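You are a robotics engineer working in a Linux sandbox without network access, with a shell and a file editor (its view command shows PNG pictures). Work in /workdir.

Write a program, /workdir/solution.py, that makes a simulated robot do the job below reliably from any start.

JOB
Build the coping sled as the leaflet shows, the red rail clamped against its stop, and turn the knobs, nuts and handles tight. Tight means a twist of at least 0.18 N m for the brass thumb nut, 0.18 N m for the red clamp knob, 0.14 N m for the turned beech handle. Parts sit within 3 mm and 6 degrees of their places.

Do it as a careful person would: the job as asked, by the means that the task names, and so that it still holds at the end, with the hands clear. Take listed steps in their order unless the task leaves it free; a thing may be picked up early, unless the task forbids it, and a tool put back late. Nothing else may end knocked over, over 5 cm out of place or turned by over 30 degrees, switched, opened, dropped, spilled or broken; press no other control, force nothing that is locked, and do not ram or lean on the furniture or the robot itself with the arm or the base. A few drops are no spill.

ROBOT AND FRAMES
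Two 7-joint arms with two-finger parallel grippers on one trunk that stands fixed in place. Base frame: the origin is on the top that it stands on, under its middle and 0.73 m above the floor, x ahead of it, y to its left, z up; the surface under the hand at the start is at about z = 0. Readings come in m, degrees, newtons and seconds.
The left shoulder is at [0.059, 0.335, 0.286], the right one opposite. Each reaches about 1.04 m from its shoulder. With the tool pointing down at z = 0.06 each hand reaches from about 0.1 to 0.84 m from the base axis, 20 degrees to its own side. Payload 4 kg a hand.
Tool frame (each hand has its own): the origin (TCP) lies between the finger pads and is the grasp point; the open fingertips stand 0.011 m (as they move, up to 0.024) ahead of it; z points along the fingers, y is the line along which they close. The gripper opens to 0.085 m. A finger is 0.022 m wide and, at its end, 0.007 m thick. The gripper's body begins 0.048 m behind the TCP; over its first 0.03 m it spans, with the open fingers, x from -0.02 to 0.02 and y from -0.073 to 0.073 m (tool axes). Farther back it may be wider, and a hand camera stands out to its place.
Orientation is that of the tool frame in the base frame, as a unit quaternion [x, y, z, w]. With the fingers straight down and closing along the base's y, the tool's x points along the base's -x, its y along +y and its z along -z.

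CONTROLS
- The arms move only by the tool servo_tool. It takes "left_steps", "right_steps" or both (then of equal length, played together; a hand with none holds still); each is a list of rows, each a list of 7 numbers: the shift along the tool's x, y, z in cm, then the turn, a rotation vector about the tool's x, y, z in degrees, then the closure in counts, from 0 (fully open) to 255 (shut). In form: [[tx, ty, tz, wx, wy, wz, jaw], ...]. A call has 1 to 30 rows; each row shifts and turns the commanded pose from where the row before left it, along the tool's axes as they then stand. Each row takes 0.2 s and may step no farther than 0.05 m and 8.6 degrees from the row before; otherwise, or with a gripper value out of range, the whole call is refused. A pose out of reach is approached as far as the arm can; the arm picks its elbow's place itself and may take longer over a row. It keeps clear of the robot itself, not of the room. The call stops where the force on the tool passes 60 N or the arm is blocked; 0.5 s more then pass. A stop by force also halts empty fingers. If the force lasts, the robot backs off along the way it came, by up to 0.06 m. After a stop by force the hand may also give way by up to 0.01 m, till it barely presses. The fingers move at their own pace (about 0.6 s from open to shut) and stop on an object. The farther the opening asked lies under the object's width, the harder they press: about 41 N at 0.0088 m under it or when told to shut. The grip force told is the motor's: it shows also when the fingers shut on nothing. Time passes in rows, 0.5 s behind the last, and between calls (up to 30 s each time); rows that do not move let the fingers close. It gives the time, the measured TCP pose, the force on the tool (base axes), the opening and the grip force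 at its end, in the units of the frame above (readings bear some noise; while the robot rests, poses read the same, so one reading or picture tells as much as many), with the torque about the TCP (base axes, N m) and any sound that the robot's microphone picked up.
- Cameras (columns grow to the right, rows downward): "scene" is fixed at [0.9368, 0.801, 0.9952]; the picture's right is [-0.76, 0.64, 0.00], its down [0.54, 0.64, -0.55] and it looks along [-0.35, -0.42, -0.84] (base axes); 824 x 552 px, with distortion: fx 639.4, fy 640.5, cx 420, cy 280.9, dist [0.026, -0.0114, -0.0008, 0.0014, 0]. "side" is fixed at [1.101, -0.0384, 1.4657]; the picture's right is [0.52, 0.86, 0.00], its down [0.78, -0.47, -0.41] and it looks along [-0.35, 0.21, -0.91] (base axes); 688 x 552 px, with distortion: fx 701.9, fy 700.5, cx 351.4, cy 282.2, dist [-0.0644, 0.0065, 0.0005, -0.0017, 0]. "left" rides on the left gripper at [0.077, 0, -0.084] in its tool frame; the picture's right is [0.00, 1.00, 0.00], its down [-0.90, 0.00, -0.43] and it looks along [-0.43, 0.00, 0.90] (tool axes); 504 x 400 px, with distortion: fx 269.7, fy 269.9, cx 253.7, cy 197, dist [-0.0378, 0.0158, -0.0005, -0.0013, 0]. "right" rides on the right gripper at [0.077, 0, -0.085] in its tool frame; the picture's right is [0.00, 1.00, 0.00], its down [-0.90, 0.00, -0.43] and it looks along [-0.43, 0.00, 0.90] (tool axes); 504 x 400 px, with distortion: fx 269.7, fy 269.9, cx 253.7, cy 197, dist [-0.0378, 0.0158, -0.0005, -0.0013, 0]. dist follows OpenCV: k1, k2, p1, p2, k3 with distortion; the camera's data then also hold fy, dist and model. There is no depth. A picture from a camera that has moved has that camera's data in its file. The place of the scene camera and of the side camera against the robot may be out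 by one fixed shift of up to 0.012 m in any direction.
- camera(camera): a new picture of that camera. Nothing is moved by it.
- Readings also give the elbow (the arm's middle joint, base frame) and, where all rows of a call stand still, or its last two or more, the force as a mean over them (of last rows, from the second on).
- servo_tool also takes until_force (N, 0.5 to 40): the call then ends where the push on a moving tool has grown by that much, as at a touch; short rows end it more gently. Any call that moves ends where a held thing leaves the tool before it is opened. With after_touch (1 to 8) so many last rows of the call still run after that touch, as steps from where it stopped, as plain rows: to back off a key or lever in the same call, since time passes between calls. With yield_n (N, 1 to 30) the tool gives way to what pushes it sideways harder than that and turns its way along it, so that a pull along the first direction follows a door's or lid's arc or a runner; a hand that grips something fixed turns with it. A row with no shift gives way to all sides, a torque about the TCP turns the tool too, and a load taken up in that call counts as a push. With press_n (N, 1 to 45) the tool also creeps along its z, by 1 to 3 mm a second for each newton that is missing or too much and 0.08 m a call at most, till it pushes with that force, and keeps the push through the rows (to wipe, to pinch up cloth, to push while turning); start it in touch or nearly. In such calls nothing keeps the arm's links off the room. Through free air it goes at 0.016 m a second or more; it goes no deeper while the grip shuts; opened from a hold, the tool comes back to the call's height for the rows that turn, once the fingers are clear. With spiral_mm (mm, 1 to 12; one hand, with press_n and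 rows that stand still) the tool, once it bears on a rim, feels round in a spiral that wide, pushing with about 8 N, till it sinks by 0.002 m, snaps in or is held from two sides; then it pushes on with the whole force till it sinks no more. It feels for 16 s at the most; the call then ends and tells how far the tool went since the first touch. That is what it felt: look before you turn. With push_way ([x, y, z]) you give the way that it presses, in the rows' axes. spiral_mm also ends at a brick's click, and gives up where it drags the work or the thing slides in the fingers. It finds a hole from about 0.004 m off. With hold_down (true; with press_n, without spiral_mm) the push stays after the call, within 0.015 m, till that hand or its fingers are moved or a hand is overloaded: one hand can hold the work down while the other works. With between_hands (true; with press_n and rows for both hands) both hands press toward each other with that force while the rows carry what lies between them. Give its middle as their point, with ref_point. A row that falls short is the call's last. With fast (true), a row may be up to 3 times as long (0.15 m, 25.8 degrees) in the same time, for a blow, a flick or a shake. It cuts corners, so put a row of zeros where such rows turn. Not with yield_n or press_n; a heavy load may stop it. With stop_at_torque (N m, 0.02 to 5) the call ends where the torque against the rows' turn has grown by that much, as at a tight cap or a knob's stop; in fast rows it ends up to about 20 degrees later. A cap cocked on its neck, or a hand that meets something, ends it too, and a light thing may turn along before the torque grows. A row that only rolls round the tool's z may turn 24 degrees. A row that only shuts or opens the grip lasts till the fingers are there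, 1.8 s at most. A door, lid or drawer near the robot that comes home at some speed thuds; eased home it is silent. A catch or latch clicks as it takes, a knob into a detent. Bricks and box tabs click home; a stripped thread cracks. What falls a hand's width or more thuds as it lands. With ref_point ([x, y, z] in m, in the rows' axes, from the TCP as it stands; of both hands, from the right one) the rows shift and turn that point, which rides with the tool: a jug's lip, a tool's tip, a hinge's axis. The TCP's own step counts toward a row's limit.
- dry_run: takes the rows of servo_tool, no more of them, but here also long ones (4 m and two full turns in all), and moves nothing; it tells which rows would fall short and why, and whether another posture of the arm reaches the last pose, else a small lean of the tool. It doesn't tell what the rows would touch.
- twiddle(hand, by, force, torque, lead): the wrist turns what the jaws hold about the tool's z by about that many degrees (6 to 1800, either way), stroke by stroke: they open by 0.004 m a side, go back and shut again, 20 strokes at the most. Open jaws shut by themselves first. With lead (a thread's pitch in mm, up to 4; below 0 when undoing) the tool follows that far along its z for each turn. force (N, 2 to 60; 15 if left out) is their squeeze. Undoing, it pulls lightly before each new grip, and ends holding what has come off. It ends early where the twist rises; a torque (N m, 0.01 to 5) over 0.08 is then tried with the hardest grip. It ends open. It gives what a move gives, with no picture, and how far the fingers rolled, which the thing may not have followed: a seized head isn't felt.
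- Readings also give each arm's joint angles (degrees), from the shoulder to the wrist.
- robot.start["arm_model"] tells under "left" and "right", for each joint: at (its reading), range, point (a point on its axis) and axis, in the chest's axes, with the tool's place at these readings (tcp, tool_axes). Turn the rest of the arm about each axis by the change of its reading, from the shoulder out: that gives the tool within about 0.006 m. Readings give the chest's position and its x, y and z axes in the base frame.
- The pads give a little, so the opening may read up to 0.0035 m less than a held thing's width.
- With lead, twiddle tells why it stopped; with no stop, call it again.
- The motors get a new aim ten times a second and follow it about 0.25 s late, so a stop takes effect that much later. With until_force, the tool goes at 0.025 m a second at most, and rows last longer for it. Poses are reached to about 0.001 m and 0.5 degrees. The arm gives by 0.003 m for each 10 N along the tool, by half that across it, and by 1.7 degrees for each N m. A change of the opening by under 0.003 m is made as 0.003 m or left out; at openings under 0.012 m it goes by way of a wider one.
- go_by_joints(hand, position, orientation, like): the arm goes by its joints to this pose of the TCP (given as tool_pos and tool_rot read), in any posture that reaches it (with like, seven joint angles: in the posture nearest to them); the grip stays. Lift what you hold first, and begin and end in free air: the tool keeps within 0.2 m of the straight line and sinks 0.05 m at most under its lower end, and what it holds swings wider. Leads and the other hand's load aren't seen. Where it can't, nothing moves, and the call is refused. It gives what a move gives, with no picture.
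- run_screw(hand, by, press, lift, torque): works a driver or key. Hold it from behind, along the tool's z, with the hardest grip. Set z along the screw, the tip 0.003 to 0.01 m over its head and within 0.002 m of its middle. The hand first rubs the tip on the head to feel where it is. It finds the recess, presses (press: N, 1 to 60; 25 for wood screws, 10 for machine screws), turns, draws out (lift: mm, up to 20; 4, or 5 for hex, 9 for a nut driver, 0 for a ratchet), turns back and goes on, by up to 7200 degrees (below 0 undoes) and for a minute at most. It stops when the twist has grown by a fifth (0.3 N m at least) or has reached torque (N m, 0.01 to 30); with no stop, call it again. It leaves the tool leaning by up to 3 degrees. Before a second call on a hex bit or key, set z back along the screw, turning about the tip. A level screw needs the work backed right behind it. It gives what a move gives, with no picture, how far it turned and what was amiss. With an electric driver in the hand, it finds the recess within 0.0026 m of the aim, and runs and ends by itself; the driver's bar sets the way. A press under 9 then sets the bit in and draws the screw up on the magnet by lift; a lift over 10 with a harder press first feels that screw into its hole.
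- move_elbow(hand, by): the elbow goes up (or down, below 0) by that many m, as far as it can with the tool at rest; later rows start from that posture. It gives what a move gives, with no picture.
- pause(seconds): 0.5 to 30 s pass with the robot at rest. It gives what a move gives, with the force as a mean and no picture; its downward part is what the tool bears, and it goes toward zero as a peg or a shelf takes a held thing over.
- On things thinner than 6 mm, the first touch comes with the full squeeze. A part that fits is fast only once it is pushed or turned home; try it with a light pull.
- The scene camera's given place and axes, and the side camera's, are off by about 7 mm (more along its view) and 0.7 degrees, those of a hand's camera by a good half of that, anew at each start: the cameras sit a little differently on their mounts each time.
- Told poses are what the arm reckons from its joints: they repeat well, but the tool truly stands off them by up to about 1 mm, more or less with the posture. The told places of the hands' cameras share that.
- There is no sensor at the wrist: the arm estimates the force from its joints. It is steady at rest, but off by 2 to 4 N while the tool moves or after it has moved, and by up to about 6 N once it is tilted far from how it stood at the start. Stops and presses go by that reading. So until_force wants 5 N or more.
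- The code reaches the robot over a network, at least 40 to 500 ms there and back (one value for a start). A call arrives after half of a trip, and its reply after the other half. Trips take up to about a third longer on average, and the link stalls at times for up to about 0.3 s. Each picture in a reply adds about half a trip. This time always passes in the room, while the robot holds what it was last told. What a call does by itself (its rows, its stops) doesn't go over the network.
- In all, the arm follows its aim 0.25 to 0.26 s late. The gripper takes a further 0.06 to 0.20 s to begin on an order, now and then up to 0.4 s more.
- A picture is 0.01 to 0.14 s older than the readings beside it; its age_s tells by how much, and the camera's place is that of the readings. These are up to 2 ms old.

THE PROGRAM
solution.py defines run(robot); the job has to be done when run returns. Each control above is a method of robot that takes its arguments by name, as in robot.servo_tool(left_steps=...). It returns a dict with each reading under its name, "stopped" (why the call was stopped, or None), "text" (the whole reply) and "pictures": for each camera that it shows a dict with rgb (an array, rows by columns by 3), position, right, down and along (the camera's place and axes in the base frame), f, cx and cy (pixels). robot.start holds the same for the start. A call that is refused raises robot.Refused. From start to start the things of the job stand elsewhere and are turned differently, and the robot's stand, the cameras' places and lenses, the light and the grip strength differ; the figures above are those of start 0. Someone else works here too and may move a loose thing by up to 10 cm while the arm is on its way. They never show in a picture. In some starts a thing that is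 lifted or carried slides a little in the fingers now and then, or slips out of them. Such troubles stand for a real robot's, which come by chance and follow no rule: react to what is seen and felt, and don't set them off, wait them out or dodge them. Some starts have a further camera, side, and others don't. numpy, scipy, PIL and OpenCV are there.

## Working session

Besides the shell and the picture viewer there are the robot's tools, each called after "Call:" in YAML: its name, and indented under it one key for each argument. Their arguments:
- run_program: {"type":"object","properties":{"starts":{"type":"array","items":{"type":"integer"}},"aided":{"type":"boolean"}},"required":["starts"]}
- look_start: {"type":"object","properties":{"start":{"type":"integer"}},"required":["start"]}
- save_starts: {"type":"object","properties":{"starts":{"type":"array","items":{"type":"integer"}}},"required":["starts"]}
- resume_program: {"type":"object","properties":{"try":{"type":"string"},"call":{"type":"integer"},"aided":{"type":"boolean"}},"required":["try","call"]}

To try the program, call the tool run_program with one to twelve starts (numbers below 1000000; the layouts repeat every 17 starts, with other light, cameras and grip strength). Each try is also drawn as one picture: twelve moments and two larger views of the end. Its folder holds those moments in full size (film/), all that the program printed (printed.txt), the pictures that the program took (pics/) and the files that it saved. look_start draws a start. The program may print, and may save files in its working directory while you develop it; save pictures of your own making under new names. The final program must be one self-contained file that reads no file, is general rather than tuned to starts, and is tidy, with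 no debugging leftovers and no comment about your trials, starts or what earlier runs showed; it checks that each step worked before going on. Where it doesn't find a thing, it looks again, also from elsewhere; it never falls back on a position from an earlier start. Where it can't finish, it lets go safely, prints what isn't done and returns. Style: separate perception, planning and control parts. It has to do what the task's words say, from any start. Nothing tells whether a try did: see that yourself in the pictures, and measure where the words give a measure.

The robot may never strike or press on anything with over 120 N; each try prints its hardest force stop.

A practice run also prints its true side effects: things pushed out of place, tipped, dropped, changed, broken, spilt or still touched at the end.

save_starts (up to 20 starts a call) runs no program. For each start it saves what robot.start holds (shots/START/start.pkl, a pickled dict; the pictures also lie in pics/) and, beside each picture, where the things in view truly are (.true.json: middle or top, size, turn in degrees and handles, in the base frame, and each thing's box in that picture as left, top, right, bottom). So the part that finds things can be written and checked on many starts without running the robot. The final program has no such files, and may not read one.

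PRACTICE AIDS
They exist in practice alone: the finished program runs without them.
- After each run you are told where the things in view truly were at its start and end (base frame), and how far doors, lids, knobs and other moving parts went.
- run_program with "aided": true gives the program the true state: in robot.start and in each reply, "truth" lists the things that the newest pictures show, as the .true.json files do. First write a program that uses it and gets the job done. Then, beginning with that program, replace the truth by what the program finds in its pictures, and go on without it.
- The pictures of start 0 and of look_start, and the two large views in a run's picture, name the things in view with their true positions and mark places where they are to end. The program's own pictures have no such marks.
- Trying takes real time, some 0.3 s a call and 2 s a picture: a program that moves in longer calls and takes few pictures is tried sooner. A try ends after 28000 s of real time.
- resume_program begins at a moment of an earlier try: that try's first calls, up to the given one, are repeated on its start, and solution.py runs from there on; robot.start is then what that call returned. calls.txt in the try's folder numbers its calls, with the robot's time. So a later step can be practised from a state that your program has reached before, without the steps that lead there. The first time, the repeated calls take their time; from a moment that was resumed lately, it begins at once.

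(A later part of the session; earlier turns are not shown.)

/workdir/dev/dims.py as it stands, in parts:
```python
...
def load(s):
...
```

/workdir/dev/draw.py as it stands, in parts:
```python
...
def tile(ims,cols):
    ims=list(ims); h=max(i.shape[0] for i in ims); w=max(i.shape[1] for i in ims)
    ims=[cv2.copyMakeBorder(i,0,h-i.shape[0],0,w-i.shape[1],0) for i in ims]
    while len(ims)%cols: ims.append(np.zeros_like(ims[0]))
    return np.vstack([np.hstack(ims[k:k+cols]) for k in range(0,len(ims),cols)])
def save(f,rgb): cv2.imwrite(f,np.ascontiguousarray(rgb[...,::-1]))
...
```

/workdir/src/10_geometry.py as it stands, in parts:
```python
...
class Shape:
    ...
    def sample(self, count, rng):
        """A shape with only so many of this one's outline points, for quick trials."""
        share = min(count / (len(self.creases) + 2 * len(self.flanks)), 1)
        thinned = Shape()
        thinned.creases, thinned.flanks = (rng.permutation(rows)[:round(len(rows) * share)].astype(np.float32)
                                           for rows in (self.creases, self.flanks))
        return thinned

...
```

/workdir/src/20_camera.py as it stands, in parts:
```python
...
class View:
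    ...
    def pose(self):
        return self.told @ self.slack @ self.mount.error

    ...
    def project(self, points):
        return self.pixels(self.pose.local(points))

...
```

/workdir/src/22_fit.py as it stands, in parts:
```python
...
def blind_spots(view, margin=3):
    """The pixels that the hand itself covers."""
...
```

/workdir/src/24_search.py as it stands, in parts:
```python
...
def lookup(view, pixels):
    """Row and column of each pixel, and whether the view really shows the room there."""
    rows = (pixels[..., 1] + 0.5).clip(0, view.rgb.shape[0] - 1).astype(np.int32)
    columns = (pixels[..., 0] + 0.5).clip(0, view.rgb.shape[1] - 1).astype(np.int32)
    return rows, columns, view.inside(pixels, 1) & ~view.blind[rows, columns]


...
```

```bash
cd /workdir && cat dev/basic.py dev/dims.py dev/pshapes.py dev/draw.py dev/t1.py dev/t4.py dev/lib.py dev/mont.py solution.py; cat dev/dims.json | tr -d '\n '; ls runs shots/0 shots/0/pics
```

```text
import numpy as np, os, time, sys, pickle, json
from scipy.spatial.transform import Rotation as Rot
DOWN=np.diag([-1.,1,-1])
CAM=np.array([0.077,0,-0.084])
def Rz(a): return Rot.from_euler('z',a,degrees=True).as_matrix()
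def Ry(a): return Rot.from_euler('y',a,degrees=True).as_matrix()
def Rx(a): return Rot.from_euler('x',a,degrees=True).as_matrix()
class Arm:
    def __init__(s, robot, hand):
        s.r=robot; s.h=hand; s.upd(robot.start); s.jaw=0; s.cp=s.p.copy(); s.cR=s.R.copy()
    def upd(s, rep):
        s.p=np.array(rep[s.h+'_tool_pos']); s.R=Rot.from_quat(rep[s.h+'_tool_rot']).as_matrix(); s.rep=rep
    def go(s,p,R,step=0.04,hold=0,frm='meas',**kw):
        p=np.array(p,float)
        p0,R0=(s.p,s.R) if frm=='meas' else (s.cp,s.cR)
        rv=Rot.from_matrix(R0.T@R).as_rotvec()
        n=int(max(1,np.ceil(np.linalg.norm(p-p0)/step),np.ceil(np.degrees(np.linalg.norm(rv))/8.0)))
        rows=[];Rc=R0
        for i in range(n):
            d=Rc.T@((p-p0)/n)
            rows.append(list(d*100)+list(np.degrees(rv/n))+[s.jaw])
            Rc=Rc@Rot.from_rotvec(rv/n).as_matrix()
        rows+=[[0]*6+[s.jaw]]*hold
        for i in range(0,len(rows),30):
            rep=s.r.servo_tool(**{s.h+'_steps':[[float(v) for v in r] for r in rows[i:i+30]]},**kw)
        s.cp=p; s.cR=R
        s.upd(rep); return rep
    def rows(s,rows,**kw):
        rep=s.r.servo_tool(**{s.h+'_steps':[[float(v) for v in r] for r in rows]},**kw); s.upd(rep); return rep
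    def err(s):
        return np.round((s.p-s.cp)*1000,1), np.round(np.degrees(Rot.from_matrix(s.R@s.cR.T).as_rotvec()),2)
    def pic(s):
        rep=s.r.camera(camera=s.h); return rep

SH={'left':np.array([0.06,0.33,0.2858]),'right':np.array([0.06,-0.33,0.2858])}
L1,L2,LW=0.4208,0.3143,0.3095
def unit(v): return v/np.linalg.norm(v)
def posture(hand,p,R):
    S=SH[hand]; z=R[:,2]; W=p-LW*z; v=W-S; d=np.linalg.norm(v); u=v/d
    n=unit(np.cross([0,0,1.],u)); up=np.cross(u,n)
    c=np.clip((L1**2+d*d-L2**2)/(2*L1*d),-1,1)
    E=S+L1*(c*u+np.sqrt(1-c*c)*up); f=unit(W-E)
    a6=unit(np.cross(f,z)); j6=np.degrees(np.arccos(f@z))
    j5=np.degrees(np.arctan2(np.cross(n,a6)@f,n@a6))
    y=-R[:,1]; j7=np.degrees(np.arctan2(np.cross(a6,y)@z,a6@y))
    return dict(d=d,E=E,j5=j5,j6=j6,j7=j7)
def travel(A,p,R,hold=0,step=0.045):
    p=np.array(p,float); h=A.h
    j0=posture(h,A.p,A.R)['j7']; real=A.rep[h+'_joint angles'][6]*(1 if h=='left' else -1)
    j0+=360*np.round((real-j0)/360); j1=posture(h,p,R)['j7']
    z0,z1=A.R[:,2],R[:,2]; ax=np.cross(z0,z1); ang=np.arctan2(np.linalg.norm(ax),z0@z1); ax=ax/(np.linalg.norm(ax)+1e-12)
    Rs=Rot.from_rotvec(ax*ang).as_matrix()@A.R
    roll=np.degrees(Rot.from_matrix(Rs.T@R).as_rotvec()[2])
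    js=posture(h,p,Rs)['j7']; js+=360*np.round((j0-js)/360)
    roll+=360*np.round((j1-js-roll)/360)
    n=int(max(1,np.ceil(np.linalg.norm(p-A.p)/step),np.ceil(np.hypot(np.degrees(ang),roll)/8.3)))
    rows=[];pc,Rc=A.p,A.R
    for i in range(1,n+1):
        t=i/n; pn=A.p+(p-A.p)*t; Rn=Rot.from_rotvec(ax*ang*t).as_matrix()@A.R@Rz(roll*t)
        rows.append(list(Rc.T@(pn-pc)*100)+list(np.degrees(Rot.from_matrix(Rc.T@Rn).as_rotvec()))+[A.jaw]); pc,Rc=pn,Rn
    rows+=[[0]*6+[A.jaw]]*hold
    for i in range(0,len(rows),30): rep=A.rows(rows[i:i+30])
    A.cp,A.cR=p,R
    return rep
from draw import *
from pshapes import D, make
from t1 import finger_cal
import sys,os
NAME={'sled base':'base','amber visor':'visor','red trial rail':'rail','pine backer block':'backer','clamp bar':'bar','walnut fence block':'fence','yellow locking peg':'peg','black collar':'collar','visor pillar':'pillar','nylon washer':'washer','brass thumb nut':'nut'}
D['fingers']=dict(px=22,py=7,pz=37.5,ahead=0,gap=0)
if os.path.exists('dims.json'):
    for k,v in json.load(open('dims.json')).items(): D[k].update(v)
def fmake(w,d): return finger_shape(w,(d['px'],d['py'],d['pz']),d['ahead'],d['gap'])
def initial(s):
    T=truth(s); out=[]
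    for t in T:
        n=NAME[t['name']]
        if t['tilt']>2: continue
        c=np.array(t['centre']); 
        if n=='base': c[2]=0
        out.append(Thing(n,None,Pose(turn(UP,t['yaw']),c)))
    w=sorted([t for t in T if t['name']=='nylon washer'],key=lambda t:t['centre'][0])
    R=turn(UP,w[0]['yaw']-90); out.append(Thing('lmat',None,Pose(R,np.array(w[0]['centre'])*[1,1,0]+R@[-0.057,0.036,0])))
    t=[t for t in T if t['name']=='amber visor'][0]; R=turn(UP,t['yaw']+180)
    out.append(Thing('rmat',None,Pose(R,np.array(t['centre'])*[1,1,0]+R@[0,0.096,0])))
    return out
KEYS=[(n,k) for n in D for k in D[n]]
def shapes():
    S={};dS={}
    for n in D:
        mk=(lambda d:fmake(0.0851,d)) if n=='fingers' else (lambda d,n=n:make(n,d))
        S[n]=mk(D[n]); dS[n]={}
        for k in D[n]:
            for h in (0.01,-0.01):
                q=mk({**D[n],k:D[n][k]+h})
                if len(q.creases)==len(S[n].creases) and len(q.flanks)==len(S[n].flanks): dS[n][k]=(q,h); break
    return S,dS
def step(views,mounts,things,S,dS,reach,want_dims):
    hands=list(mounts); nv=len(views); n0=12+6*nv; n1=n0+6*len(things); n=n1+len(KEYS)
    N=np.zeros((n,n)); b=np.zeros(n); stats={}
    for t in things: t.shape=S[t.name]
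    for vi,v in enumerate(views):
        mi=6*hands.index(v.hand); v.blind=np.zeros(v.rgb.shape[:2],bool)
        items=[]
        if v.width>0.084:
            f=fingers_in(v); f.shape=S['fingers']; items.append((-1,f,find_edges(f,v,[],reach)))
        v.blind=blind_spots(v)
        items+=[(ti,t,find_edges(t,v,[o for o in things if o is not t],reach)) for ti,t in enumerate(things) if v.inside(v.project(t.pose.t),-150)]
        for ti,t,e in items:
            if not len(e.offsets): continue
            Jc=-e.rows(v.pose.t); Jc=np.hstack([Jc[:,:3]@v.told.R,Jc[:,3:]@v.told.R]); w=e.weights(0.6*reach)*(0.3 if ti<0 else 1)
            J=[Jc]; idx=list(range(mi,mi+6))
            if ti>=0: J+=[Jc,e.rows(t.pose.t)]; idx+=list(range(12+6*vi,18+6*vi))+list(range(n0+6*ti,n0+6*ti+6))
            if want_dims:
                eye=t.pose.local(v.pose.t)[None]; p0=t.shape.outline(eye)[0][0][e.index]
                for k,(q,h) in dS[t.name].items():
                    J.append((((q.outline(eye)[0][0][e.index]-p0)@t.pose.R.T/h*e.gradients).sum(1))[:,None]); idx.append(n1+KEYS.index((t.name,k)))
            J=np.hstack(J); N[np.ix_(idx,idx)]+=J.T@(J*w[:,None]); b[idx]+=J.T@(e.offsets*w)
            st=stats.setdefault(t.name,[0,0,0]); st[0]+=(w*e.offsets**2).sum(); st[1]+=w.sum(); st[2]+=e.expected.sum()
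    def prior(i,sig,cur): N[i:i+6,i:i+6]+=np.diag(1/np.array(sig)**2); b[i:i+6]-=cur/np.array(sig)**2
    for k,h in enumerate(hands): prior(6*k,[0.007]*3+[0.004]*3,mounts[h].error.step_from(Pose()))
    for vi,v in enumerate(views): prior(12+6*vi,[0.0006]*3+[0.0003]*3,v.slack.step_from(Pose()))
    for ti,t in enumerate(things):
        cur=np.zeros(6); sig=[0.1]*3+[0.01]*3
        if t.pose.tilt<4 and getattr(t,'flat',True): cur[:2]=Rotation.from_matrix(swing(UP,t.pose.axis)).as_rotvec()[:2]; sig[:2]=[0.0003]*2
        if t.name in('base','lmat','rmat'): cur[5]=t.pose.t[2]; sig[5]=0.00005
        prior(n0+6*ti,sig,cur)
    A=N[:n1,:n1]; x=np.linalg.solve(A,np.c_[b[:n1],N[:n1,n1:]])
    for k,h in enumerate(hands): mounts[h].error=mounts[h].error.nudged(x[6*k:6*k+6,0])
    for vi,v in enumerate(views): v.slack=v.slack.nudged(x[12+6*vi:18+6*vi,0])
    for ti,t in enumerate(things): t.pose=t.pose.nudged(x[n0+6*ti:n0+6*ti+6,0])
    return N[n1:,n1:]-N[n1:,:n1]@x[:,1:], b[n1:]-N[n1:,:n1]@x[:,0], stats
def load(s):
    views,mounts=load_views(s,['/workdir/data/close6.pkl'] if s==6 else [])
    f=f'/workdir/data/state{s}.pkl'
    if os.path.exists(f):
        st=pickle.load(open(f,'rb'))
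        for h in mounts: mounts[h].error=Pose(*st['m'][h])
        for v,p in zip(views,st['v']): v.slack=Pose(*p)
        return views,mounts,[Thing(n,None,Pose(R,t)) for n,R,t in st['t']],False
    for h in mounts: finger_cal([v for v in views if v.hand==h][1:7])
    return views,mounts,initial(s),True
def store(s,views,mounts,things):
    pickle.dump(dict(m={h:(m.error.R,m.error.t) for h,m in mounts.items()},v=[(v.slack.R,v.slack.t) for v in views],t=[(t.name,t.pose.R,t.pose.t) for t in things]),open(f'/workdir/data/state{s}.pkl','wb'))
def work(a):
    s,reach=a
    S,dS=shapes(); views,mounts,things,new=load(s)
    if new:
        for r in (6,5,4,3): step(views,mounts,things,S,dS,r,False)
    out=step(views,mounts,things,S,dS,reach,True); store(s,views,mounts,things); return out
if __name__=='__main__':
    from multiprocessing import Pool
    starts=eval(sys.argv[1])
    for reach in eval(sys.argv[2]):
        with Pool(2) as P: res=P.map(work,[(s,reach) for s in starts])
        N=sum(r[0] for r in res)+np.eye(len(KEYS))*20; d=np.linalg.solve(N,sum(r[1] for r in res)).clip(-2.5,2.5)
        for (n,k),x in zip(KEYS,d): D[n][k]=round(D[n][k]+x,3)
        json.dump(D,open('dims.json','w'))
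    for n in D:
        st=np.sum([r[2].get(n,[0,0,0]) for r in res],0)
        if st[1]: print(n,f'rms {np.sqrt(st[0]/st[1]):.2f} seen {st[1]/st[2]:.2f}',' '.join(f'{k}={v:.1f}' for k,v in D[n].items()))
# parametrised shapes for measuring dimensions
from lib import *
D=dict(
 base=dict(L=290,W=180,H=12,tx=118,ty=66,th=74,tr=3,cx=39,cy=-19,ch=56,cr=4,dy=-61,dh=22,dr=4,hx=117,hy=-47,hh=26,hr=4,px=39,p1=21,p2=63,pr=4.5,sy=-83,sw=30,sd=10,sh=20),
 fence=dict(L=76,W=40,H=12,x=0,y1=-21,y2=21,r=4.5),
 backer=dict(L=76,W=36,H=22,x=0,y1=-21,y2=21,r=4.5),
 rail=dict(L=166,W=36,H=22),
 bar=dict(L=115,W=26,H=12,x=39,r=4.7),
 visor=dict(L=280,W=48,H=8,x=118,y=0,r=3.7),
 collar=dict(R=10,H=10,r=4.7),
 pillar=dict(R=9,H=40,r=3.7),
 washer=dict(R=10,H=5,r=3.7),
 nut=dict(R=13.3,H=16,T=10,hub=7,r=3),
 peg=dict(R=8,H=43,T=14,r=3.5),
 knob=dict(m=19,a=3,T=13,H=26,hub=10,r=4),
 handle=dict(H=70,r0=13,z1=22,r1=9.5,z2=43,r2=15,z3=60,r3=14.5,z4=67,r4=11,r5=6,r=4),
 lmat=dict(L=310,W=250,H=9),
 rmat=dict(L=310,W=250,H=9,hx=-118,hy1=100,hy2=50,hs=24,hh=35,hr=4.7),
)
def make(n,d):
    g=type('g',(),d); S=Shape
    if n=='base':
        s=S().box((g.L,g.W,g.H),(0,0,g.H/2)).box((g.sw,g.sd,g.sh-12),(0,g.sy,(g.sh+12)/2))
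        for k in (-1,1):
            for r,h,at in ((g.tr,g.th,(k*g.tx,g.ty)),(g.cr,g.ch,(k*g.cx,g.cy)),(g.dr,g.dh,(k*g.cx,g.dy)),(g.hr,g.hh,(k*g.hx,g.hy))): s.cylinder(r,12,h,at,rims=(1,))
        return s.hole(g.pr,g.H,1,(g.px,g.p1)).hole(g.pr,g.H,1,(g.px,g.p2))
    if n in('fence','backer'): return S().box((g.W,g.L,g.H)).bore(g.r,g.H,(g.x,g.y1)).bore(g.r,g.H,(g.x,g.y2))
    if n=='rail': return S().box((g.W,g.L,g.H))
    if n=='bar': return S().box((g.L,g.W,g.H)).bore(g.r,g.H,(g.x,0)).bore(g.r,g.H,(-g.x,0))
    if n=='visor': return S().box((g.L,g.W,g.H)).bore(g.r,g.H,(g.x,g.y)).bore(g.r,g.H,(-g.x,g.y))
    if n in('collar','pillar','washer'): return S().cylinder(g.R,-g.H/2,g.H/2).bore(g.r,g.H)
    if n=='nut': return S().cylinder(g.R,g.H/2-g.T,g.H/2).cylinder(g.hub,-g.H/2,g.H/2-g.T,rims=(-1,)).bore(g.r,g.H)
    if n=='peg': return S().cylinder(g.R,g.H/2-g.T,g.H/2).cylinder(g.r,-g.H/2,g.H/2-g.T,rims=(-1,))
    if n=='knob': return S().star(g.m,g.a,g.H/2-g.T,g.H/2).cylinder(g.hub,-g.H/2,g.H/2-g.T,rims=(-1,)).hole(g.r,-g.H/2,-1)
    if n=='handle':
        o=-g.H/2
        return S().lathe([(o,g.r0),(o+g.z1,g.r1)],rims=(-1,)).lathe([(o+g.z1,g.r1),(o+g.z2,g.r2),(o+g.z3,g.r3),(o+g.z4,g.r4),(-o,g.r5)],rims=(1,)).hole(g.r,o,-1)
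    if n=='lmat': return S().box((g.L,g.W,g.H),(0,0,g.H/2))
    if n=='rmat':
        s=S().box((g.L,g.W,g.H),(0,0,g.H/2))
        for y in (g.hy1,g.hy2): s.box((g.hs,g.hs,g.hh-9),(g.hx,y,(g.hh+9)/2)).hole(g.hr,g.hh,1,(g.hx,y))
        return s
from lib import *
import pickle, json, glob
def overlay(view,things,scale=2,others=None,gain=1.0,crop=None,label=False,tick=False):
    im=cv2.resize(np.clip(view.rgb*gain,0,255).astype(np.uint8),None,fx=scale,fy=scale,interpolation=cv2.INTER_CUBIC)
    for t in things:
        e=find_edges(t,view,[o for o in (things if others is None else others) if o is not t and o.name!='fingers' and t.name!='fingers'],2)
        uv=(view.project(e.points)+0.5)*scale-0.5
        good=e.clearness*np.exp(-e.offsets**2/2)
        for (u,v),g in zip(uv,good): cv2.circle(im,(int(round(u*8)),int(round(v*8))),8,(0,255,0) if g>0.4 else (255,0,255),-1,cv2.LINE_AA,3)
        if label and len(uv): cv2.putText(im,f'{t.name[:4]}{t.score:.2f}',(int(uv[:,0].min()),int(uv[:,1].min())-3),0,0.4,(255,255,0),1)
    if crop is not None: im=im[int(crop[1]*scale):int(crop[3]*scale),int(crop[0]*scale):int(crop[2]*scale)]
    return im
def patch(view,things,centre,half=40,scale=3,gain=1.0,others=None):
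    im=overlay(view,things,scale,others=others,gain=gain); u,v=(view.project(centre)*scale).astype(int); h=half*scale
    im=cv2.copyMakeBorder(im,h,h,h,h,0); u=int(np.clip(u,0,504*scale)); v=int(np.clip(v,0,400*scale))
    return im[v:v+2*h,u:u+2*h]
def tile(ims,cols):
    ims=list(ims); h=max(i.shape[0] for i in ims); w=max(i.shape[1] for i in ims)
    ims=[cv2.copyMakeBorder(i,0,h-i.shape[0],0,w-i.shape[1],0) for i in ims]
    while len(ims)%cols: ims.append(np.zeros_like(ims[0]))
    return np.vstack([np.hstack(ims[k:k+cols]) for k in range(0,len(ims),cols)])
def save(f,rgb): cv2.imwrite(f,np.ascontiguousarray(rgb[...,::-1]))
def truth(s):
    seen={}
    for f in glob.glob(f'/workdir/shots/{s%17}/pics/*.true.json'):
        for t in json.load(open(f))['things']: seen[(t['name'],tuple(t['centre']))]=t
    return list(seen.values())
def tool_of(h,r): return Pose(Rotation.from_quat(r[h+'_tool_rot']).as_matrix(),r[h+'_tool_pos'])
def load_views(s,extra=()):
    S=pickle.load(open(f'/workdir/data/survey{s}.pkl','rb'))
    for f in extra: S=S+pickle.load(open(f,'rb'))
    mounts={}; views=[]
    for h,p,r in S:
        v=View(p,None,r[h+'_width']); v.hand=h
        if h not in mounts: mounts[h]=Mount(tool_of(h,r).inverse()@v.told)
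        v.mount=mounts[h]; v.blind=np.zeros(v.rgb.shape[:2],bool); views.append(v)
    return views,mounts
from draw import *
def finger_cal(views):
    m=views[0].mount
    def total(reach):
        return sum((e.clearness*e.expected*np.exp(-e.offsets**2/(2*(reach/2)**2))).sum() for e in [find_edges(fingers_in(v),v,[],reach) for v in views[:3]])
    best=[]
    f=[fingers_in(v) for v in views]
    for d in itertools.product(np.arange(-8,8.1,2),np.arange(-8,8.1,2),(-5,0,5)):
        m.error=Pose(t=np.array(d)*MM)
        best.append((sum((e.clearness*e.expected*np.exp(-e.offsets**2/8)).sum() for e in [find_edges(a,v,[],3) for a,v in zip(f[:3],views)]),d))
    m.error=Pose(t=np.array(max(best)[1])*MM)
    for reach in (4,3,2,2,1.5,1.5):
        N=np.diag([1/0.007**2]*3+[1/0.004**2]*3); b=-N@m.error.step_from(Pose())
        for a,v in zip(f,views):
            e=find_edges(a,v,[],reach); J=-e.rows(v.pose.t); J=np.hstack([J[:,:3]@v.told.R,J[:,3:]@v.told.R]); w=e.weights(0.7*reach)/len(views)
            N+=J.T@(J*w[:,None]); b+=J.T@(e.offsets*w)
        m.error=m.error.nudged(np.linalg.solve(N,b))
if __name__=='__main__':
    views,mounts=load_views(6,['/workdir/data/close6.pkl'])
    finger_cal([v for v in views if v.hand=='left'][1:10]); print(mounts['left'].error.step_from(Pose())*1000)
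    ims=[]
    for i in (17+14,17+16,17+17,17+19):
        v=views[i]; v.rgb=(255*(v.rgb/255.)**0.55).astype(np.uint8); im=overlay(v,[fingers_in(v)],2); m=cv2.resize(blind_spots(v,0).astype(np.uint8),None,fx=2,fy=2)
        cv2.drawContours(im,cv2.findContours(m,cv2.RETR_LIST,1)[0],-1,(255,255,0),1); ims.append(im[420:,100:])
    save('/tmp/a.png',tile(ims,2))
from dims import *
import time
def prep(s):
    views,mounts,old,_=load(s); views=views[2:17]
    for v in views: v.blind=blind_spots(v); v.distances=edge_distances(v)
    for h,m in mounts.items(): m.cast=colour_cast([v for v in views if v.hand==h])
    for v in views: v.colours=colour_maps(v,[])
    return views,mounts,old
def detect(s):
    t0=time.time(); views,mounts,old=prep(s); rng=np.random.default_rng(0); known=[]; tm={'prep':time.time()-t0}
    for n,k in KINDS.items():
        t0=time.time()
        area={'pin mat':((.33,.76),(.3,.75)),'block mat':((.33,.76),(-.36,.1))}.get(n,((.31,.77),(-.36,.78)))
        known+=find_all(n,k.count,views,known,area,rng)
        if n=='block mat':
            for v in views: v.colours=colour_maps(v,known[1:])
        tm[n]=time.time()-t0
    pickle.dump([(t.name,t.pose.R,t.pose.t,t.score) for t in known],open(f'/workdir/data/det{s}.pkl','wb'))
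    msg=''
    T=truth(s)
    for t in T:
        n=NAME[t['name']]; c=np.array(t['centre'])*[1,1,n!='base']
        d=min([(np.linalg.norm(k.pose.t-c),k.pose.tilt) for k in known if k.name==n]+[(9,0)])
        tl=d[1] if not KINDS[n].either_way_up else min(d[1],180-d[1]); tt=t['tilt'] if not KINDS[n].either_way_up else min(t['tilt'],180-t['tilt'])
        if d[0]>0.003 or abs(tl-tt)>5: msg+=f' [{n} off {d[0]*1000:.0f} tilt {tl:.0f}/{tt}]'
    return f"{s} n={len(known)} t={sum(tm.values()):.0f} "+' '.join(f'{k.name[:3]}{k.score:.2f}'.replace('0.','.') for k in known)+msg
if __name__=='__main__':
    from multiprocessing import Pool
    with Pool(2) as P:
        for r in P.imap(detect,eval(sys.argv[1])): print(r)
import glob as _g
for _f in sorted(_g.glob('/workdir/src/*.py')):
    exec(compile(open(_f).read(),_f,'exec'))
import sys, cv2, numpy as np
def mont(files,out,cols=2,scale=1.5,gain=1.0,crop=None):
    ims=[]
    for f in files:
        im=cv2.imread(f) if isinstance(f,str) else f
        if crop: im=im[crop[1]:crop[3],crop[0]:crop[2]]
        im=cv2.resize(im,None,fx=scale,fy=scale,interpolation=cv2.INTER_CUBIC if scale>1 else cv2.INTER_AREA)
        if gain!=1: im=np.clip(im*gain,0,255).astype(np.uint8)
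        if isinstance(f,str): cv2.putText(im,f.split('/')[-1][:-4],(4,14),0,0.5,(0,255,255),1)
        ims.append(im)
    h=max(i.shape[0] for i in ims); w=max(i.shape[1] for i in ims)
    ims=[cv2.copyMakeBorder(i,0,h-i.shape[0],0,w-i.shape[1],0) for i in ims]
    while len(ims)%cols: ims.append(np.zeros_like(ims[0]))
    cv2.imwrite(out,np.vstack([np.hstack(ims[k:k+cols]) for k in range(0,len(ims),cols)]))
if __name__=='__main__':
    mont(sys.argv[4:],sys.argv[1],int(sys.argv[2]),float(sys.argv[3]))
import sys; sys.path.insert(0,'/workdir/dev')
from basic import *
def run(robot):
    L=Arm(robot,'left'); R=Arm(robot,'right'); out=[]
    def pic(A):
        rep=A.pic(); out.append((A.h,rep['pictures'][A.h],{k:v for k,v in A.rep.items() if k.startswith(A.h)}))
    def look(A,t,yaw,z,tilt=0,ahead=0.0):
        Rl=Rz(yaw)@Ry(tilt)@DOWN
        p=np.array([t[0],t[1],z])+Rz(yaw)@np.array([ahead,0,0])
        travel(A,[A.p[0],A.p[1],max(A.p[2],0.12)],A.R); travel(A,[p[0],p[1],max(z,0.12)],Rl); travel(A,p,Rl); pic(A)
    travel(R,[0.45,-0.3,0.25],Rz(-90)@DOWN)
    travel(L,[0.55,0.55,0.25],Rz(-90)@DOWN)
    look(L,(0.59,0.645),180,0.06,0,0.04)   # lying knob
    look(L,(0.59,0.645),-90,0.07,0,0.0)
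    look(L,(0.715,0.52),180,0.06,0,0.03)
    look(L,(0.715,0.52),90,0.06,0,0.0)
    look(L,(0.715,0.52),-90,0.075,0,0.0)
    look(L,(0.73,0.35),180,0.06,0,0.04)
    look(L,(0.45,0.45),180,0.075,0,0.04)
    look(L,(0.67,0.45),180,0.06,0,-0.02)
    travel(L,[0.55,0.3,0.15],Rz(180)@DOWN)
    for yaw,t in ((180,(0.62,0.22)),(90,(0.55,0.2)),(-90,(0.55,0.24)),(180,(0.5,0.22)),(135,(0.6,0.2)),(-135,(0.55,0.2))):
        look(L,t,yaw,0.125)
    travel(L,[0.55,0.6,0.2],Rz(180)@DOWN)
    for j in (0,60,120,180,220,255):
        L.jaw=j; L.rows([[0]*6+[j]]*3); pic(L); print(j,L.rep['left_width'])
    look(R,(0.461,0.031),180,0.085,0,0.04)
    look(R,(0.461,0.031),-90,0.085,0,0.0)
    look(R,(0.55,-0.03),180,0.08,0,0.03)
    look(R,(0.69,-0.1),180,0.08,0,0.04)
    look(R,(0.45,-0.21),180,0.08,0,0.04)
    pickle.dump(out,open('close.pkl','wb'))
{"base":{"L":289.415,"W":179.539,"H":12.028,"tx":115.024,"ty":65.871,"th":73.809,"tr":2.535,"cx":38.517,"cy":-20.127,"ch":55.569,"cr":3.48,"dy":-62.07,"dh":21.13,"dr":3.463,"hx":115.064,"hy":-48.012,"hh":23.552,"hr":2.894,"px":38.482,"p1":22.031,"p2":64.067,"pr":4.001,"sy":-82.067,"sw":31.581,"sd":9.707,"sh":22.174},"fence":{"L":75.882,"W":39.843,"H":11.513,"x":0.021,"y1":-20.989,"y2":21.022,"r":4.004},"backer":{"L":76.057,"W":36.106,"H":21.491,"x":-0.032,"y1":-20.979,"y2":21.019,"r":3.98},"rail":{"L":166.076,"W":36.246,"H":20.248},"bar":{"L":115.203,"W":26.137,"H":11.349,"x":38.506,"r":4.127},"visor":{"L":279.846,"W":47.611,"H":7.613,"x":115.03,"y":0.01,"r":3.431},"collar":{"R":9.93,"H":9.517,"r":4.469},"pillar":{"R":8.98,"H":40.07,"r":3.414},"washer":{"R":10.091,"H":4.61,"r":3.782},"nut":{"R":13.116,"H":16.004,"T":10.937,"hub":7.004,"r":2.726},"peg":{"R":7.687,"H":40.907,"T":12.19,"r":3.809},"knob":{"m":19.0,"a":3.0,"T":13.0,"H":26.0,"hub":10.0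,"r":4.0},"handle":{"H":70.0,"r0":13.0,"z1":22.0,"r1":9.5,"z2":43.0,"r2":15.0,"z3":60.0,"r3":14.5,"z4":67.0,"r4":11.0,"r5":6.0,"r":4.0},"lmat":{"L":309.485,"W":249.588,"H":8.242},"rmat":{"L":309.812,"W":249.288,"H":8.233,"hx":-109.769,"hy1":99.832,"hy2":49.842,"hs":21.951,"hh":40.584,"hr":4.096},"fingers":{"px":21.848,"py":6.631,"pz":37.335,"ahead":0.206,"gap":0.081}}runs:
002_start0
003_start0
004_start0
004_start1
004_start2
004_start3
004_start4
004_start5
005_start10
005_start11
005_start12
005_start13
005_start14
005_start15
005_start16
005_start6
005_start7
005_start8
005_start9
006_start6

shots/0:
pics
start.pkl

shots/0/pics:
000_left.json
000_left.png
000_left.true.json
000_right.json
000_right.png
000_right.true.json
000_scene.json
000_scene.png
000_scene.true.json
000_side.json
000_side.png
000_side.true.json
```

View /workdir/start0/pics/000_scene.png

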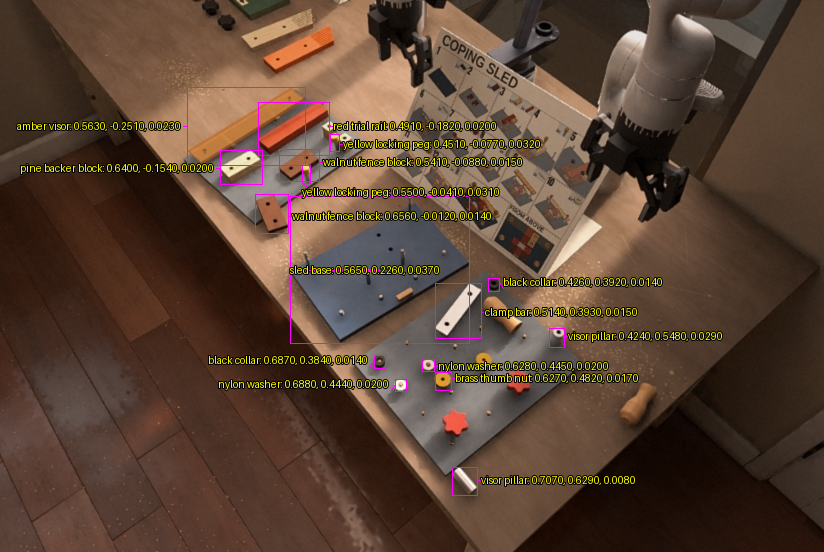

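```bash
cd /workdir && ls runs/002_start0 runs/002_start0/pics runs/003_start0/pics runs/006_start6/pics | grep -v json | tr '\n' ' '; cat runs/002_start0/calls.txt | head -30
```

```text
runs/002_start0: calls.txt film film.png pics printed.txt solution.py  runs/002_start0/pics: 000_left.png 000_right.png 000_scene.png 000_side.png 006_left.png 009_left.png 011_left.png 013_left.png 016_left.png 018_left.png 020_left.png 021_scene.png  runs/003_start0/pics: 000_left.png 000_right.png 000_scene.png 000_side.png 027_left.png 029_left.png 032_left.png 034_left.png 036_left.png 039_right.png 041_right.png 043_right.png 046_left.png 048_left.png 051_left.png 053_left.png 055_left.png 058_left.png 060_left.png  runs/006_start6/pics: 000_left.png 000_right.png 000_scene.png 000_side.png 007_left.png 012_left.png 017_left.png 022_left.png 028_left.png 033_left.png 038_left.png 042_left.png 048_left.png 053_left.png 058_left.png 063_left.png 067_left.png 072_left.png 076_left.png 078_left.png 080_left.png 083_left.png 085_left.png 087_left.png 092_right.png 097_right.png 101_right.png 106_right.png 111_right.png 1 3.0 s servo_tool
2 6.3 s servo_tool
3 9.3 s servo_tool
4 10.7 s servo_tool
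5 10.8 s camera
6 13.3 s servo_tool
7 13.4 s camera
8 15.6 s servo_tool
9 15.8 s camera
10 17.1 s servo_tool
11 17.2 s camera
12 18.5 s servo_tool
13 18.6 s camera
14 20.6 s servo_tool
15 20.8 s camera
16 22.3 s servo_tool
17 22.4 s camera
18 22.6 s camera
```

```bash
cd /workdir && python3 dev/mont.py /tmp/a.png 2 2 runs/002_start0/pics/009_left.png runs/002_start0/pics/011_left.png runs/002_start0/pics/013_left.png runs/002_start0/pics/016_left.png && python3 dev/mont.py /tmp/b.png 3 1.3 runs/006_start6/pics/{007,012,017,022,028,033,038,042,092}_*.png
```

```text
(no output)
```

View /tmp/a.png

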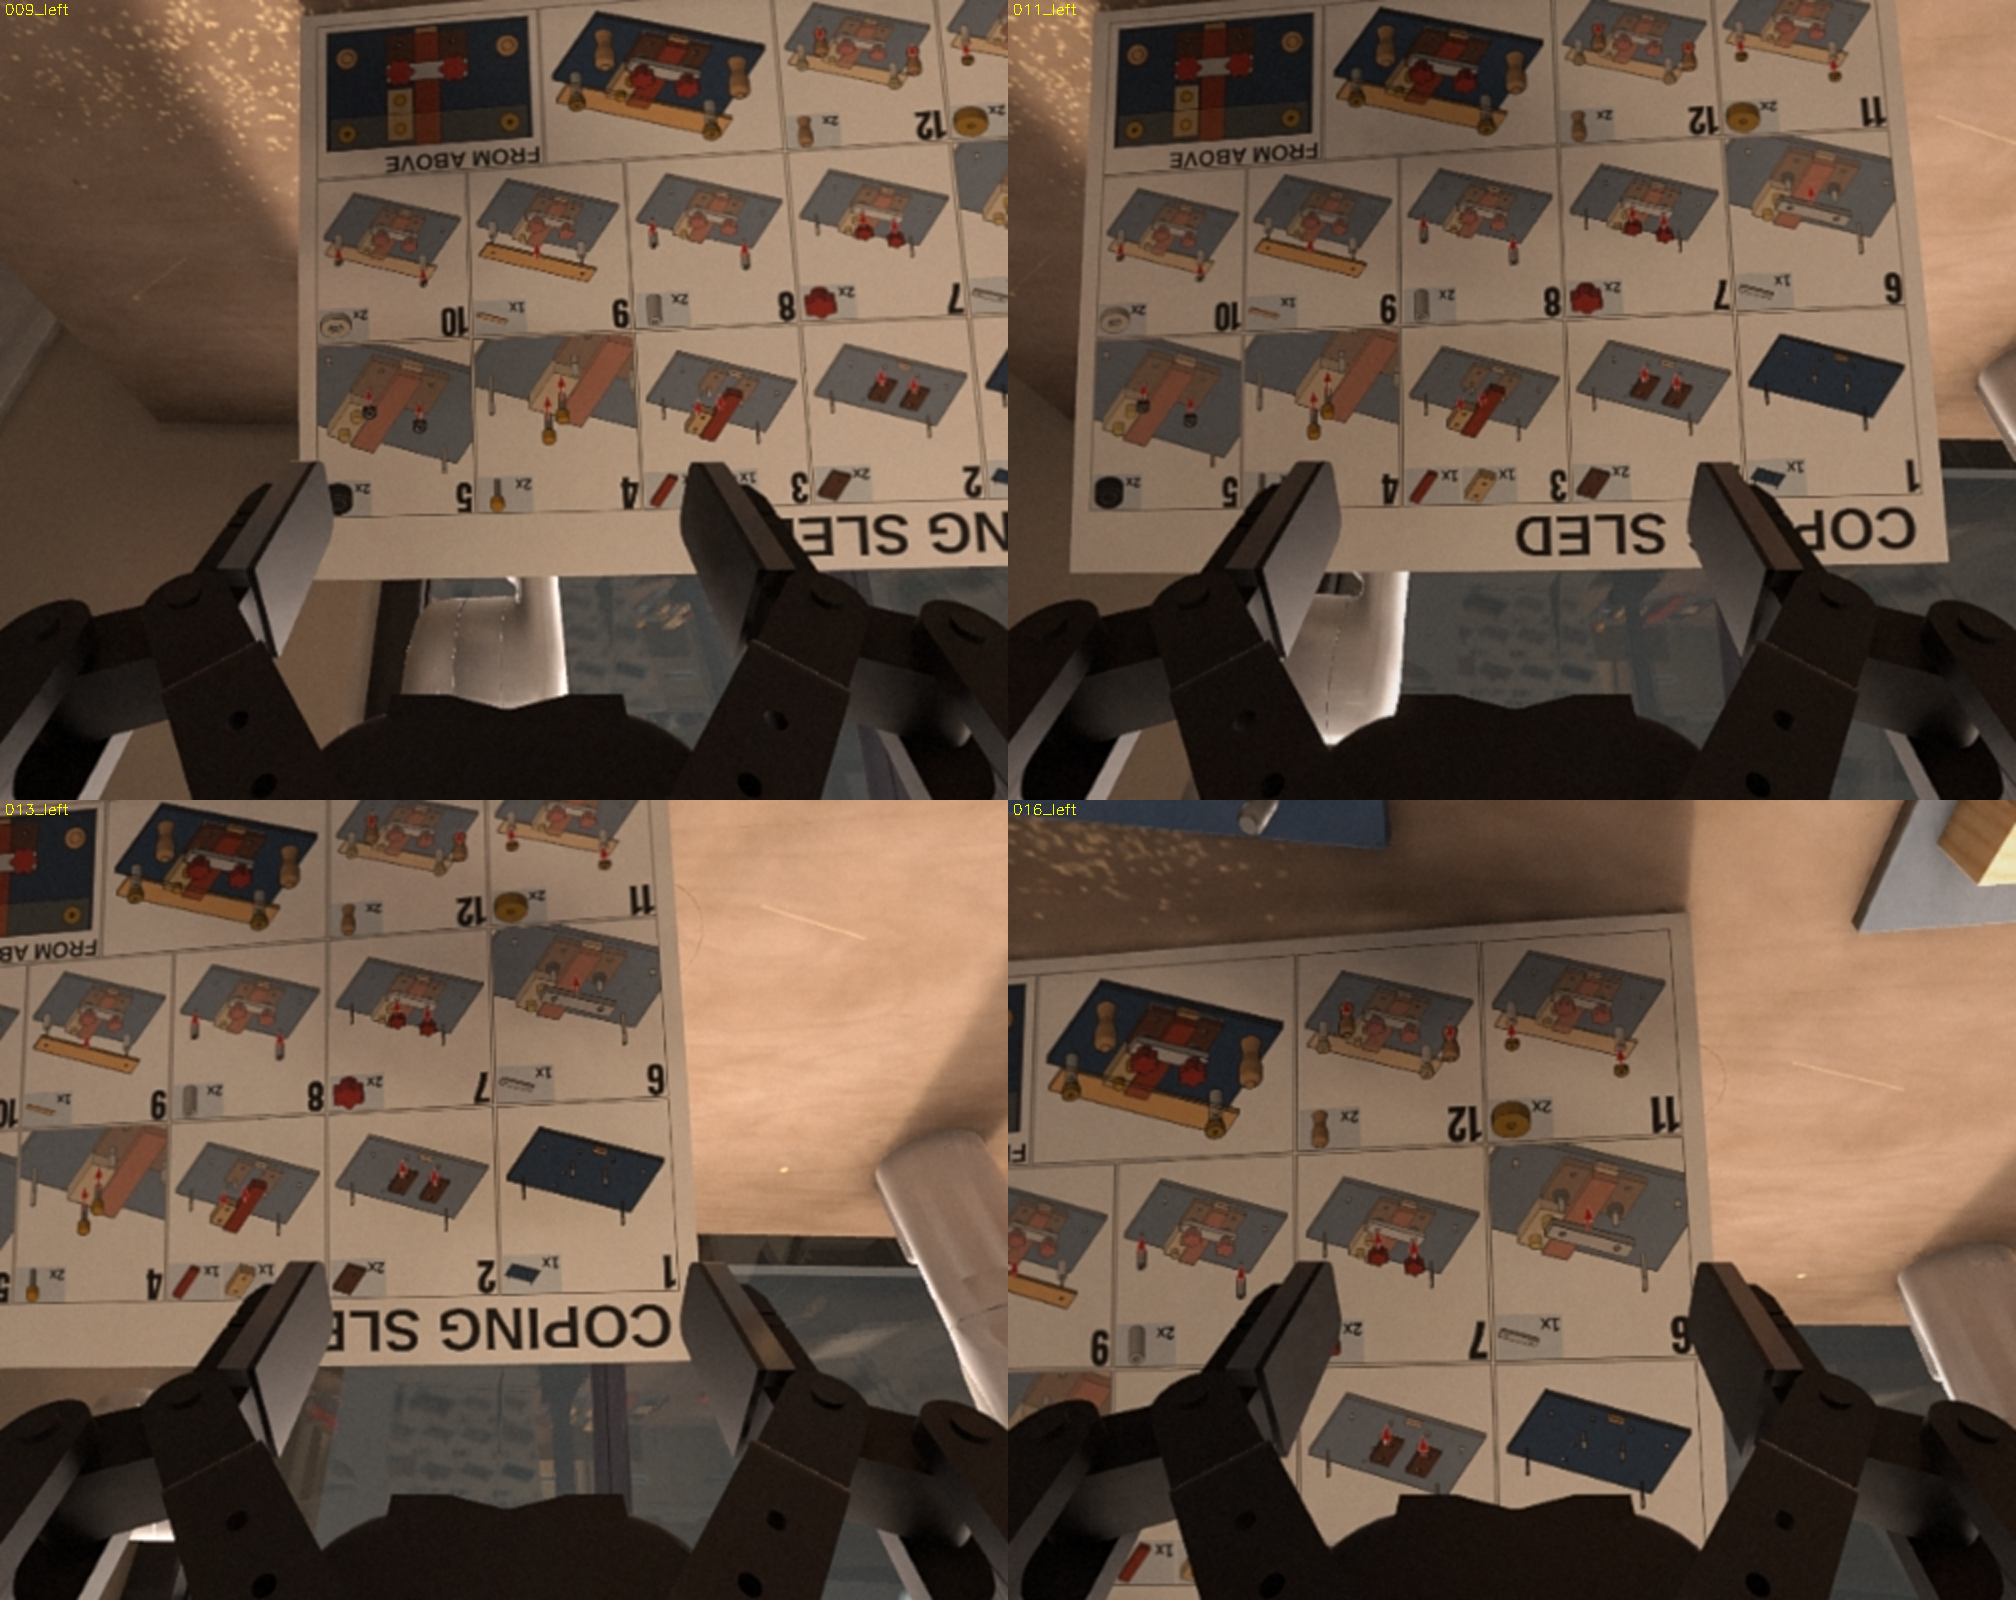

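View /tmp/b.png

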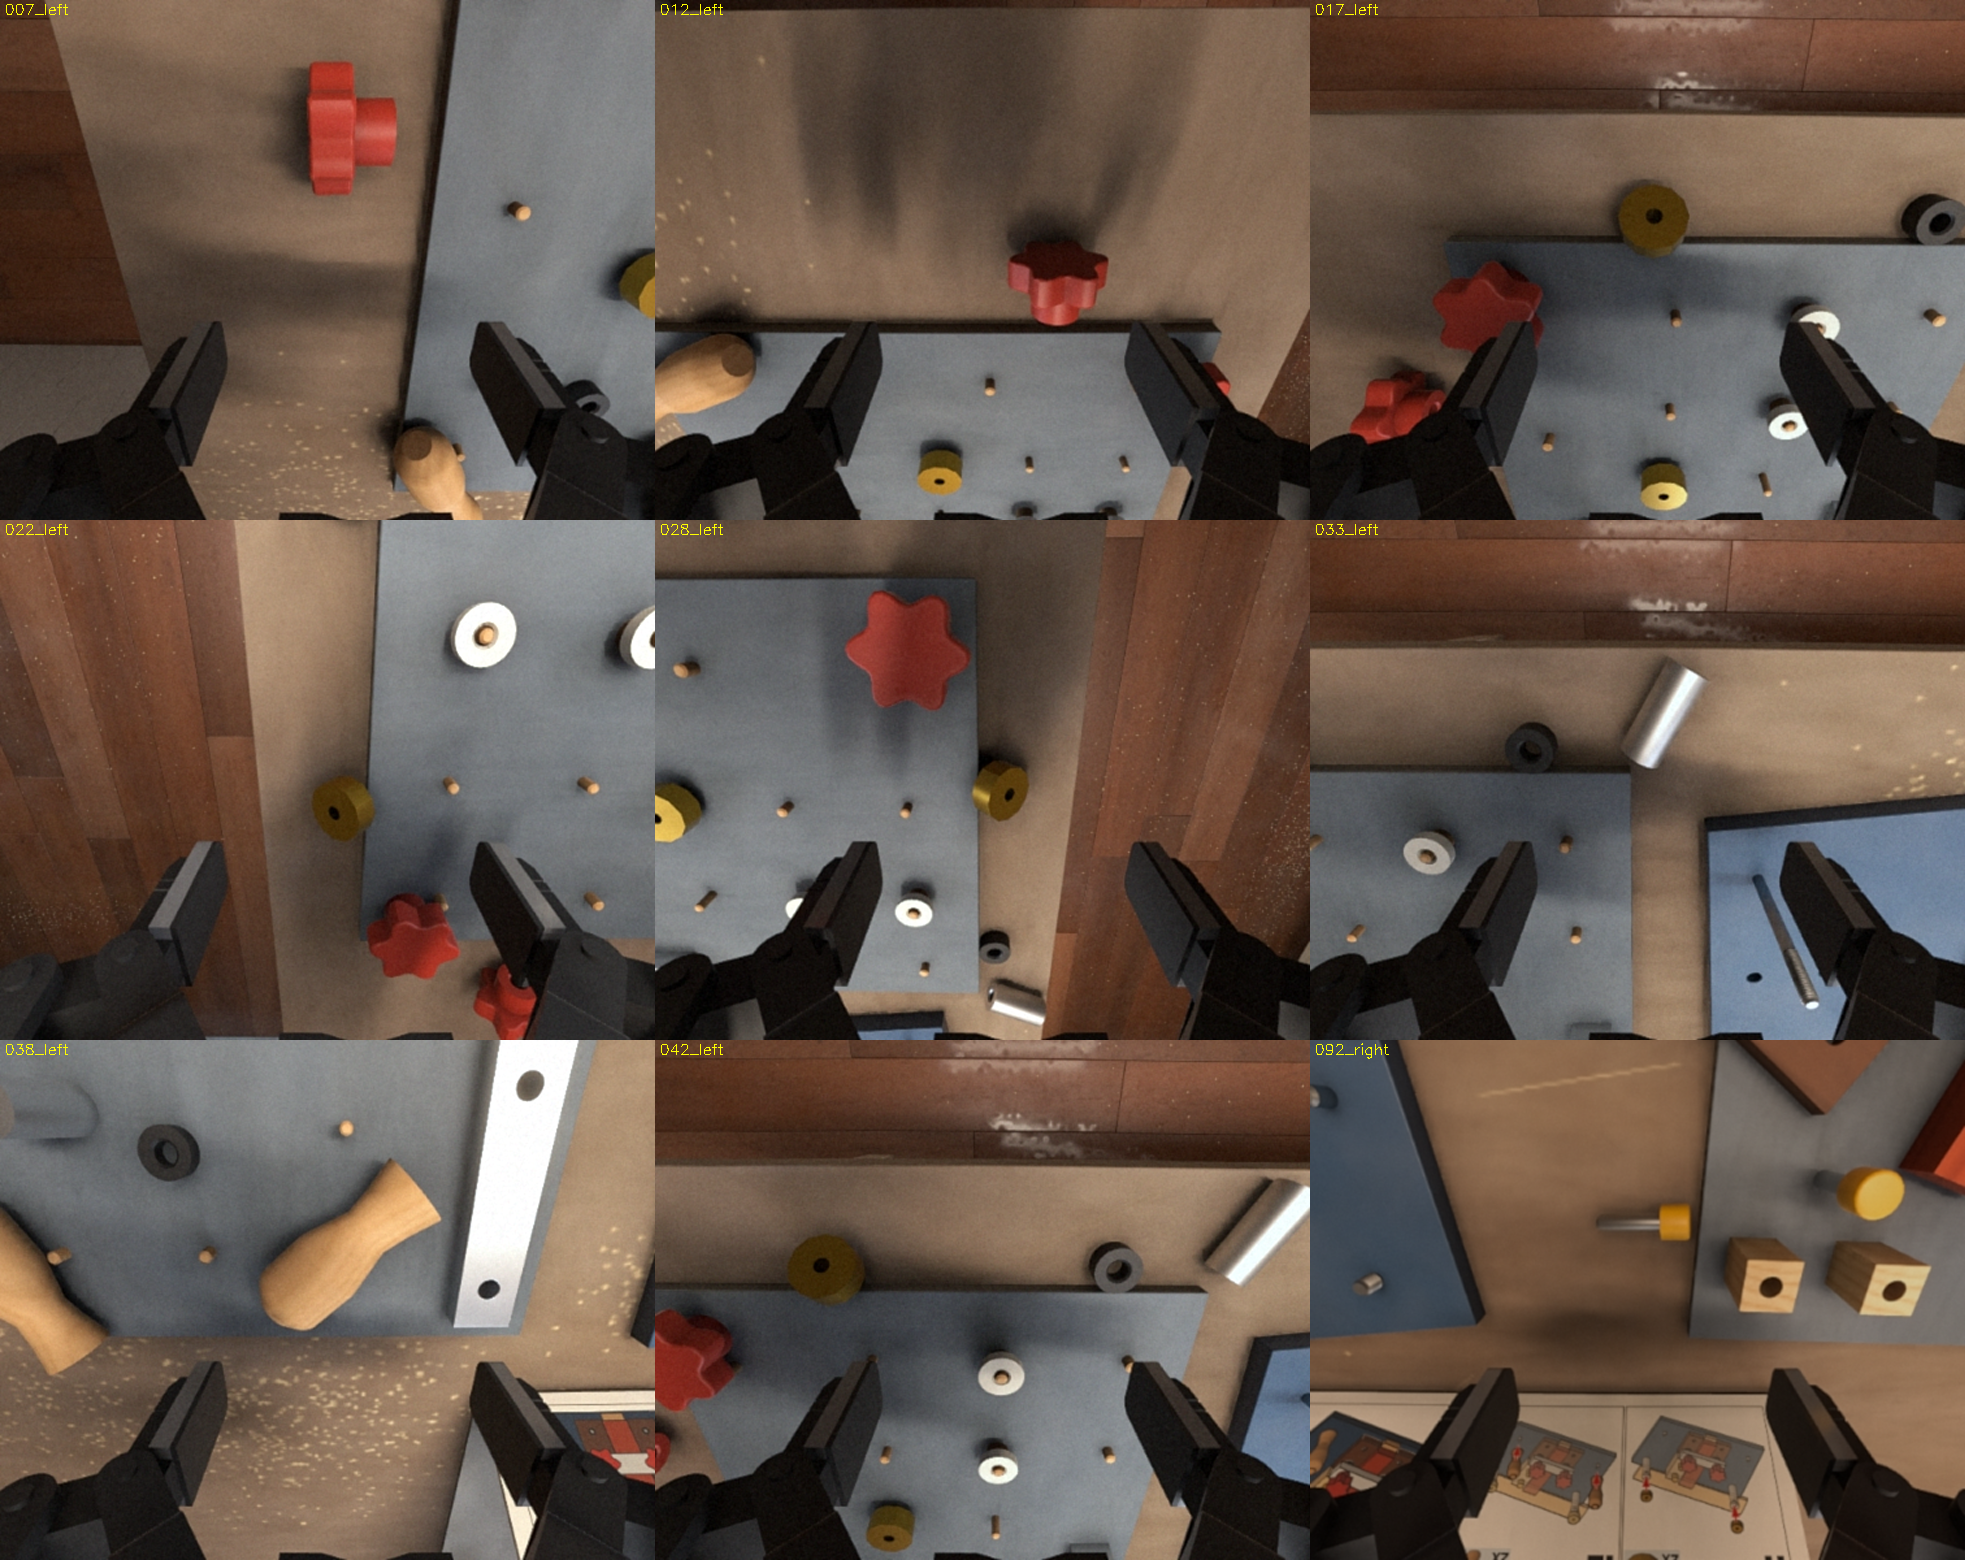

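```bash
cd /workdir/dev && export OMP_NUM_THREADS=1 OPENBLAS_NUM_THREADS=1 && cat > ortho.py <<'E'
from dims import *
def ortho(s,name,z,res=0.0005,ext=(0.17,0.14)):
    views,mounts,things,_=load(s); m=[t for t in things if t.name==name][0]
    xs=np.arange(-ext[0],ext[0],res); ys=np.arange(ext[1],-ext[1],-res)
    g=np.stack(np.meshgrid(xs,ys,[z]),-1)[:,:,0]; P=m.pose(g); st=[]
    for v in views[2:17]:
        v.blind=blind_spots(v); px=v.project(P); r,c,ok=lookup(v,px)
        im=v.sample(v.smooth,px); im[~ok]=np.nan
        if ok.mean()>0.15: st.append(im)
    return np.nanmedian(st,0)
if __name__=='__main__':
    import warnings; warnings.simplefilter('ignore')
    ims=[]
    for name,z in (('lmat',0.009),('lmat',0.021),('rmat',0.009),('rmat',0.019)):
        im=np.nanmedian([ortho(s,name,z) for s in (0,3,6,9,12)],0); im=np.nan_to_num(im*1.3).clip(0,255).astype(np.uint8)
        for k in range(-150,151,50):
            cv2.putText(im,str(k),(int((k+170)*2)-10,12),0,0.4,(255,255,0),1); cv2.line(im,(int((k+170)*2),14),(int((k+170)*2),24),(255,255,0),1)
            cv2.putText(im,str(k),(0,int((140-k)*2)+4),0,0.4,(255,255,0),1)
        ims.append(im)
    save('/tmp/a.png',tile(ims,2))
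E
python3 ortho.py
```

```text
(no output)
```

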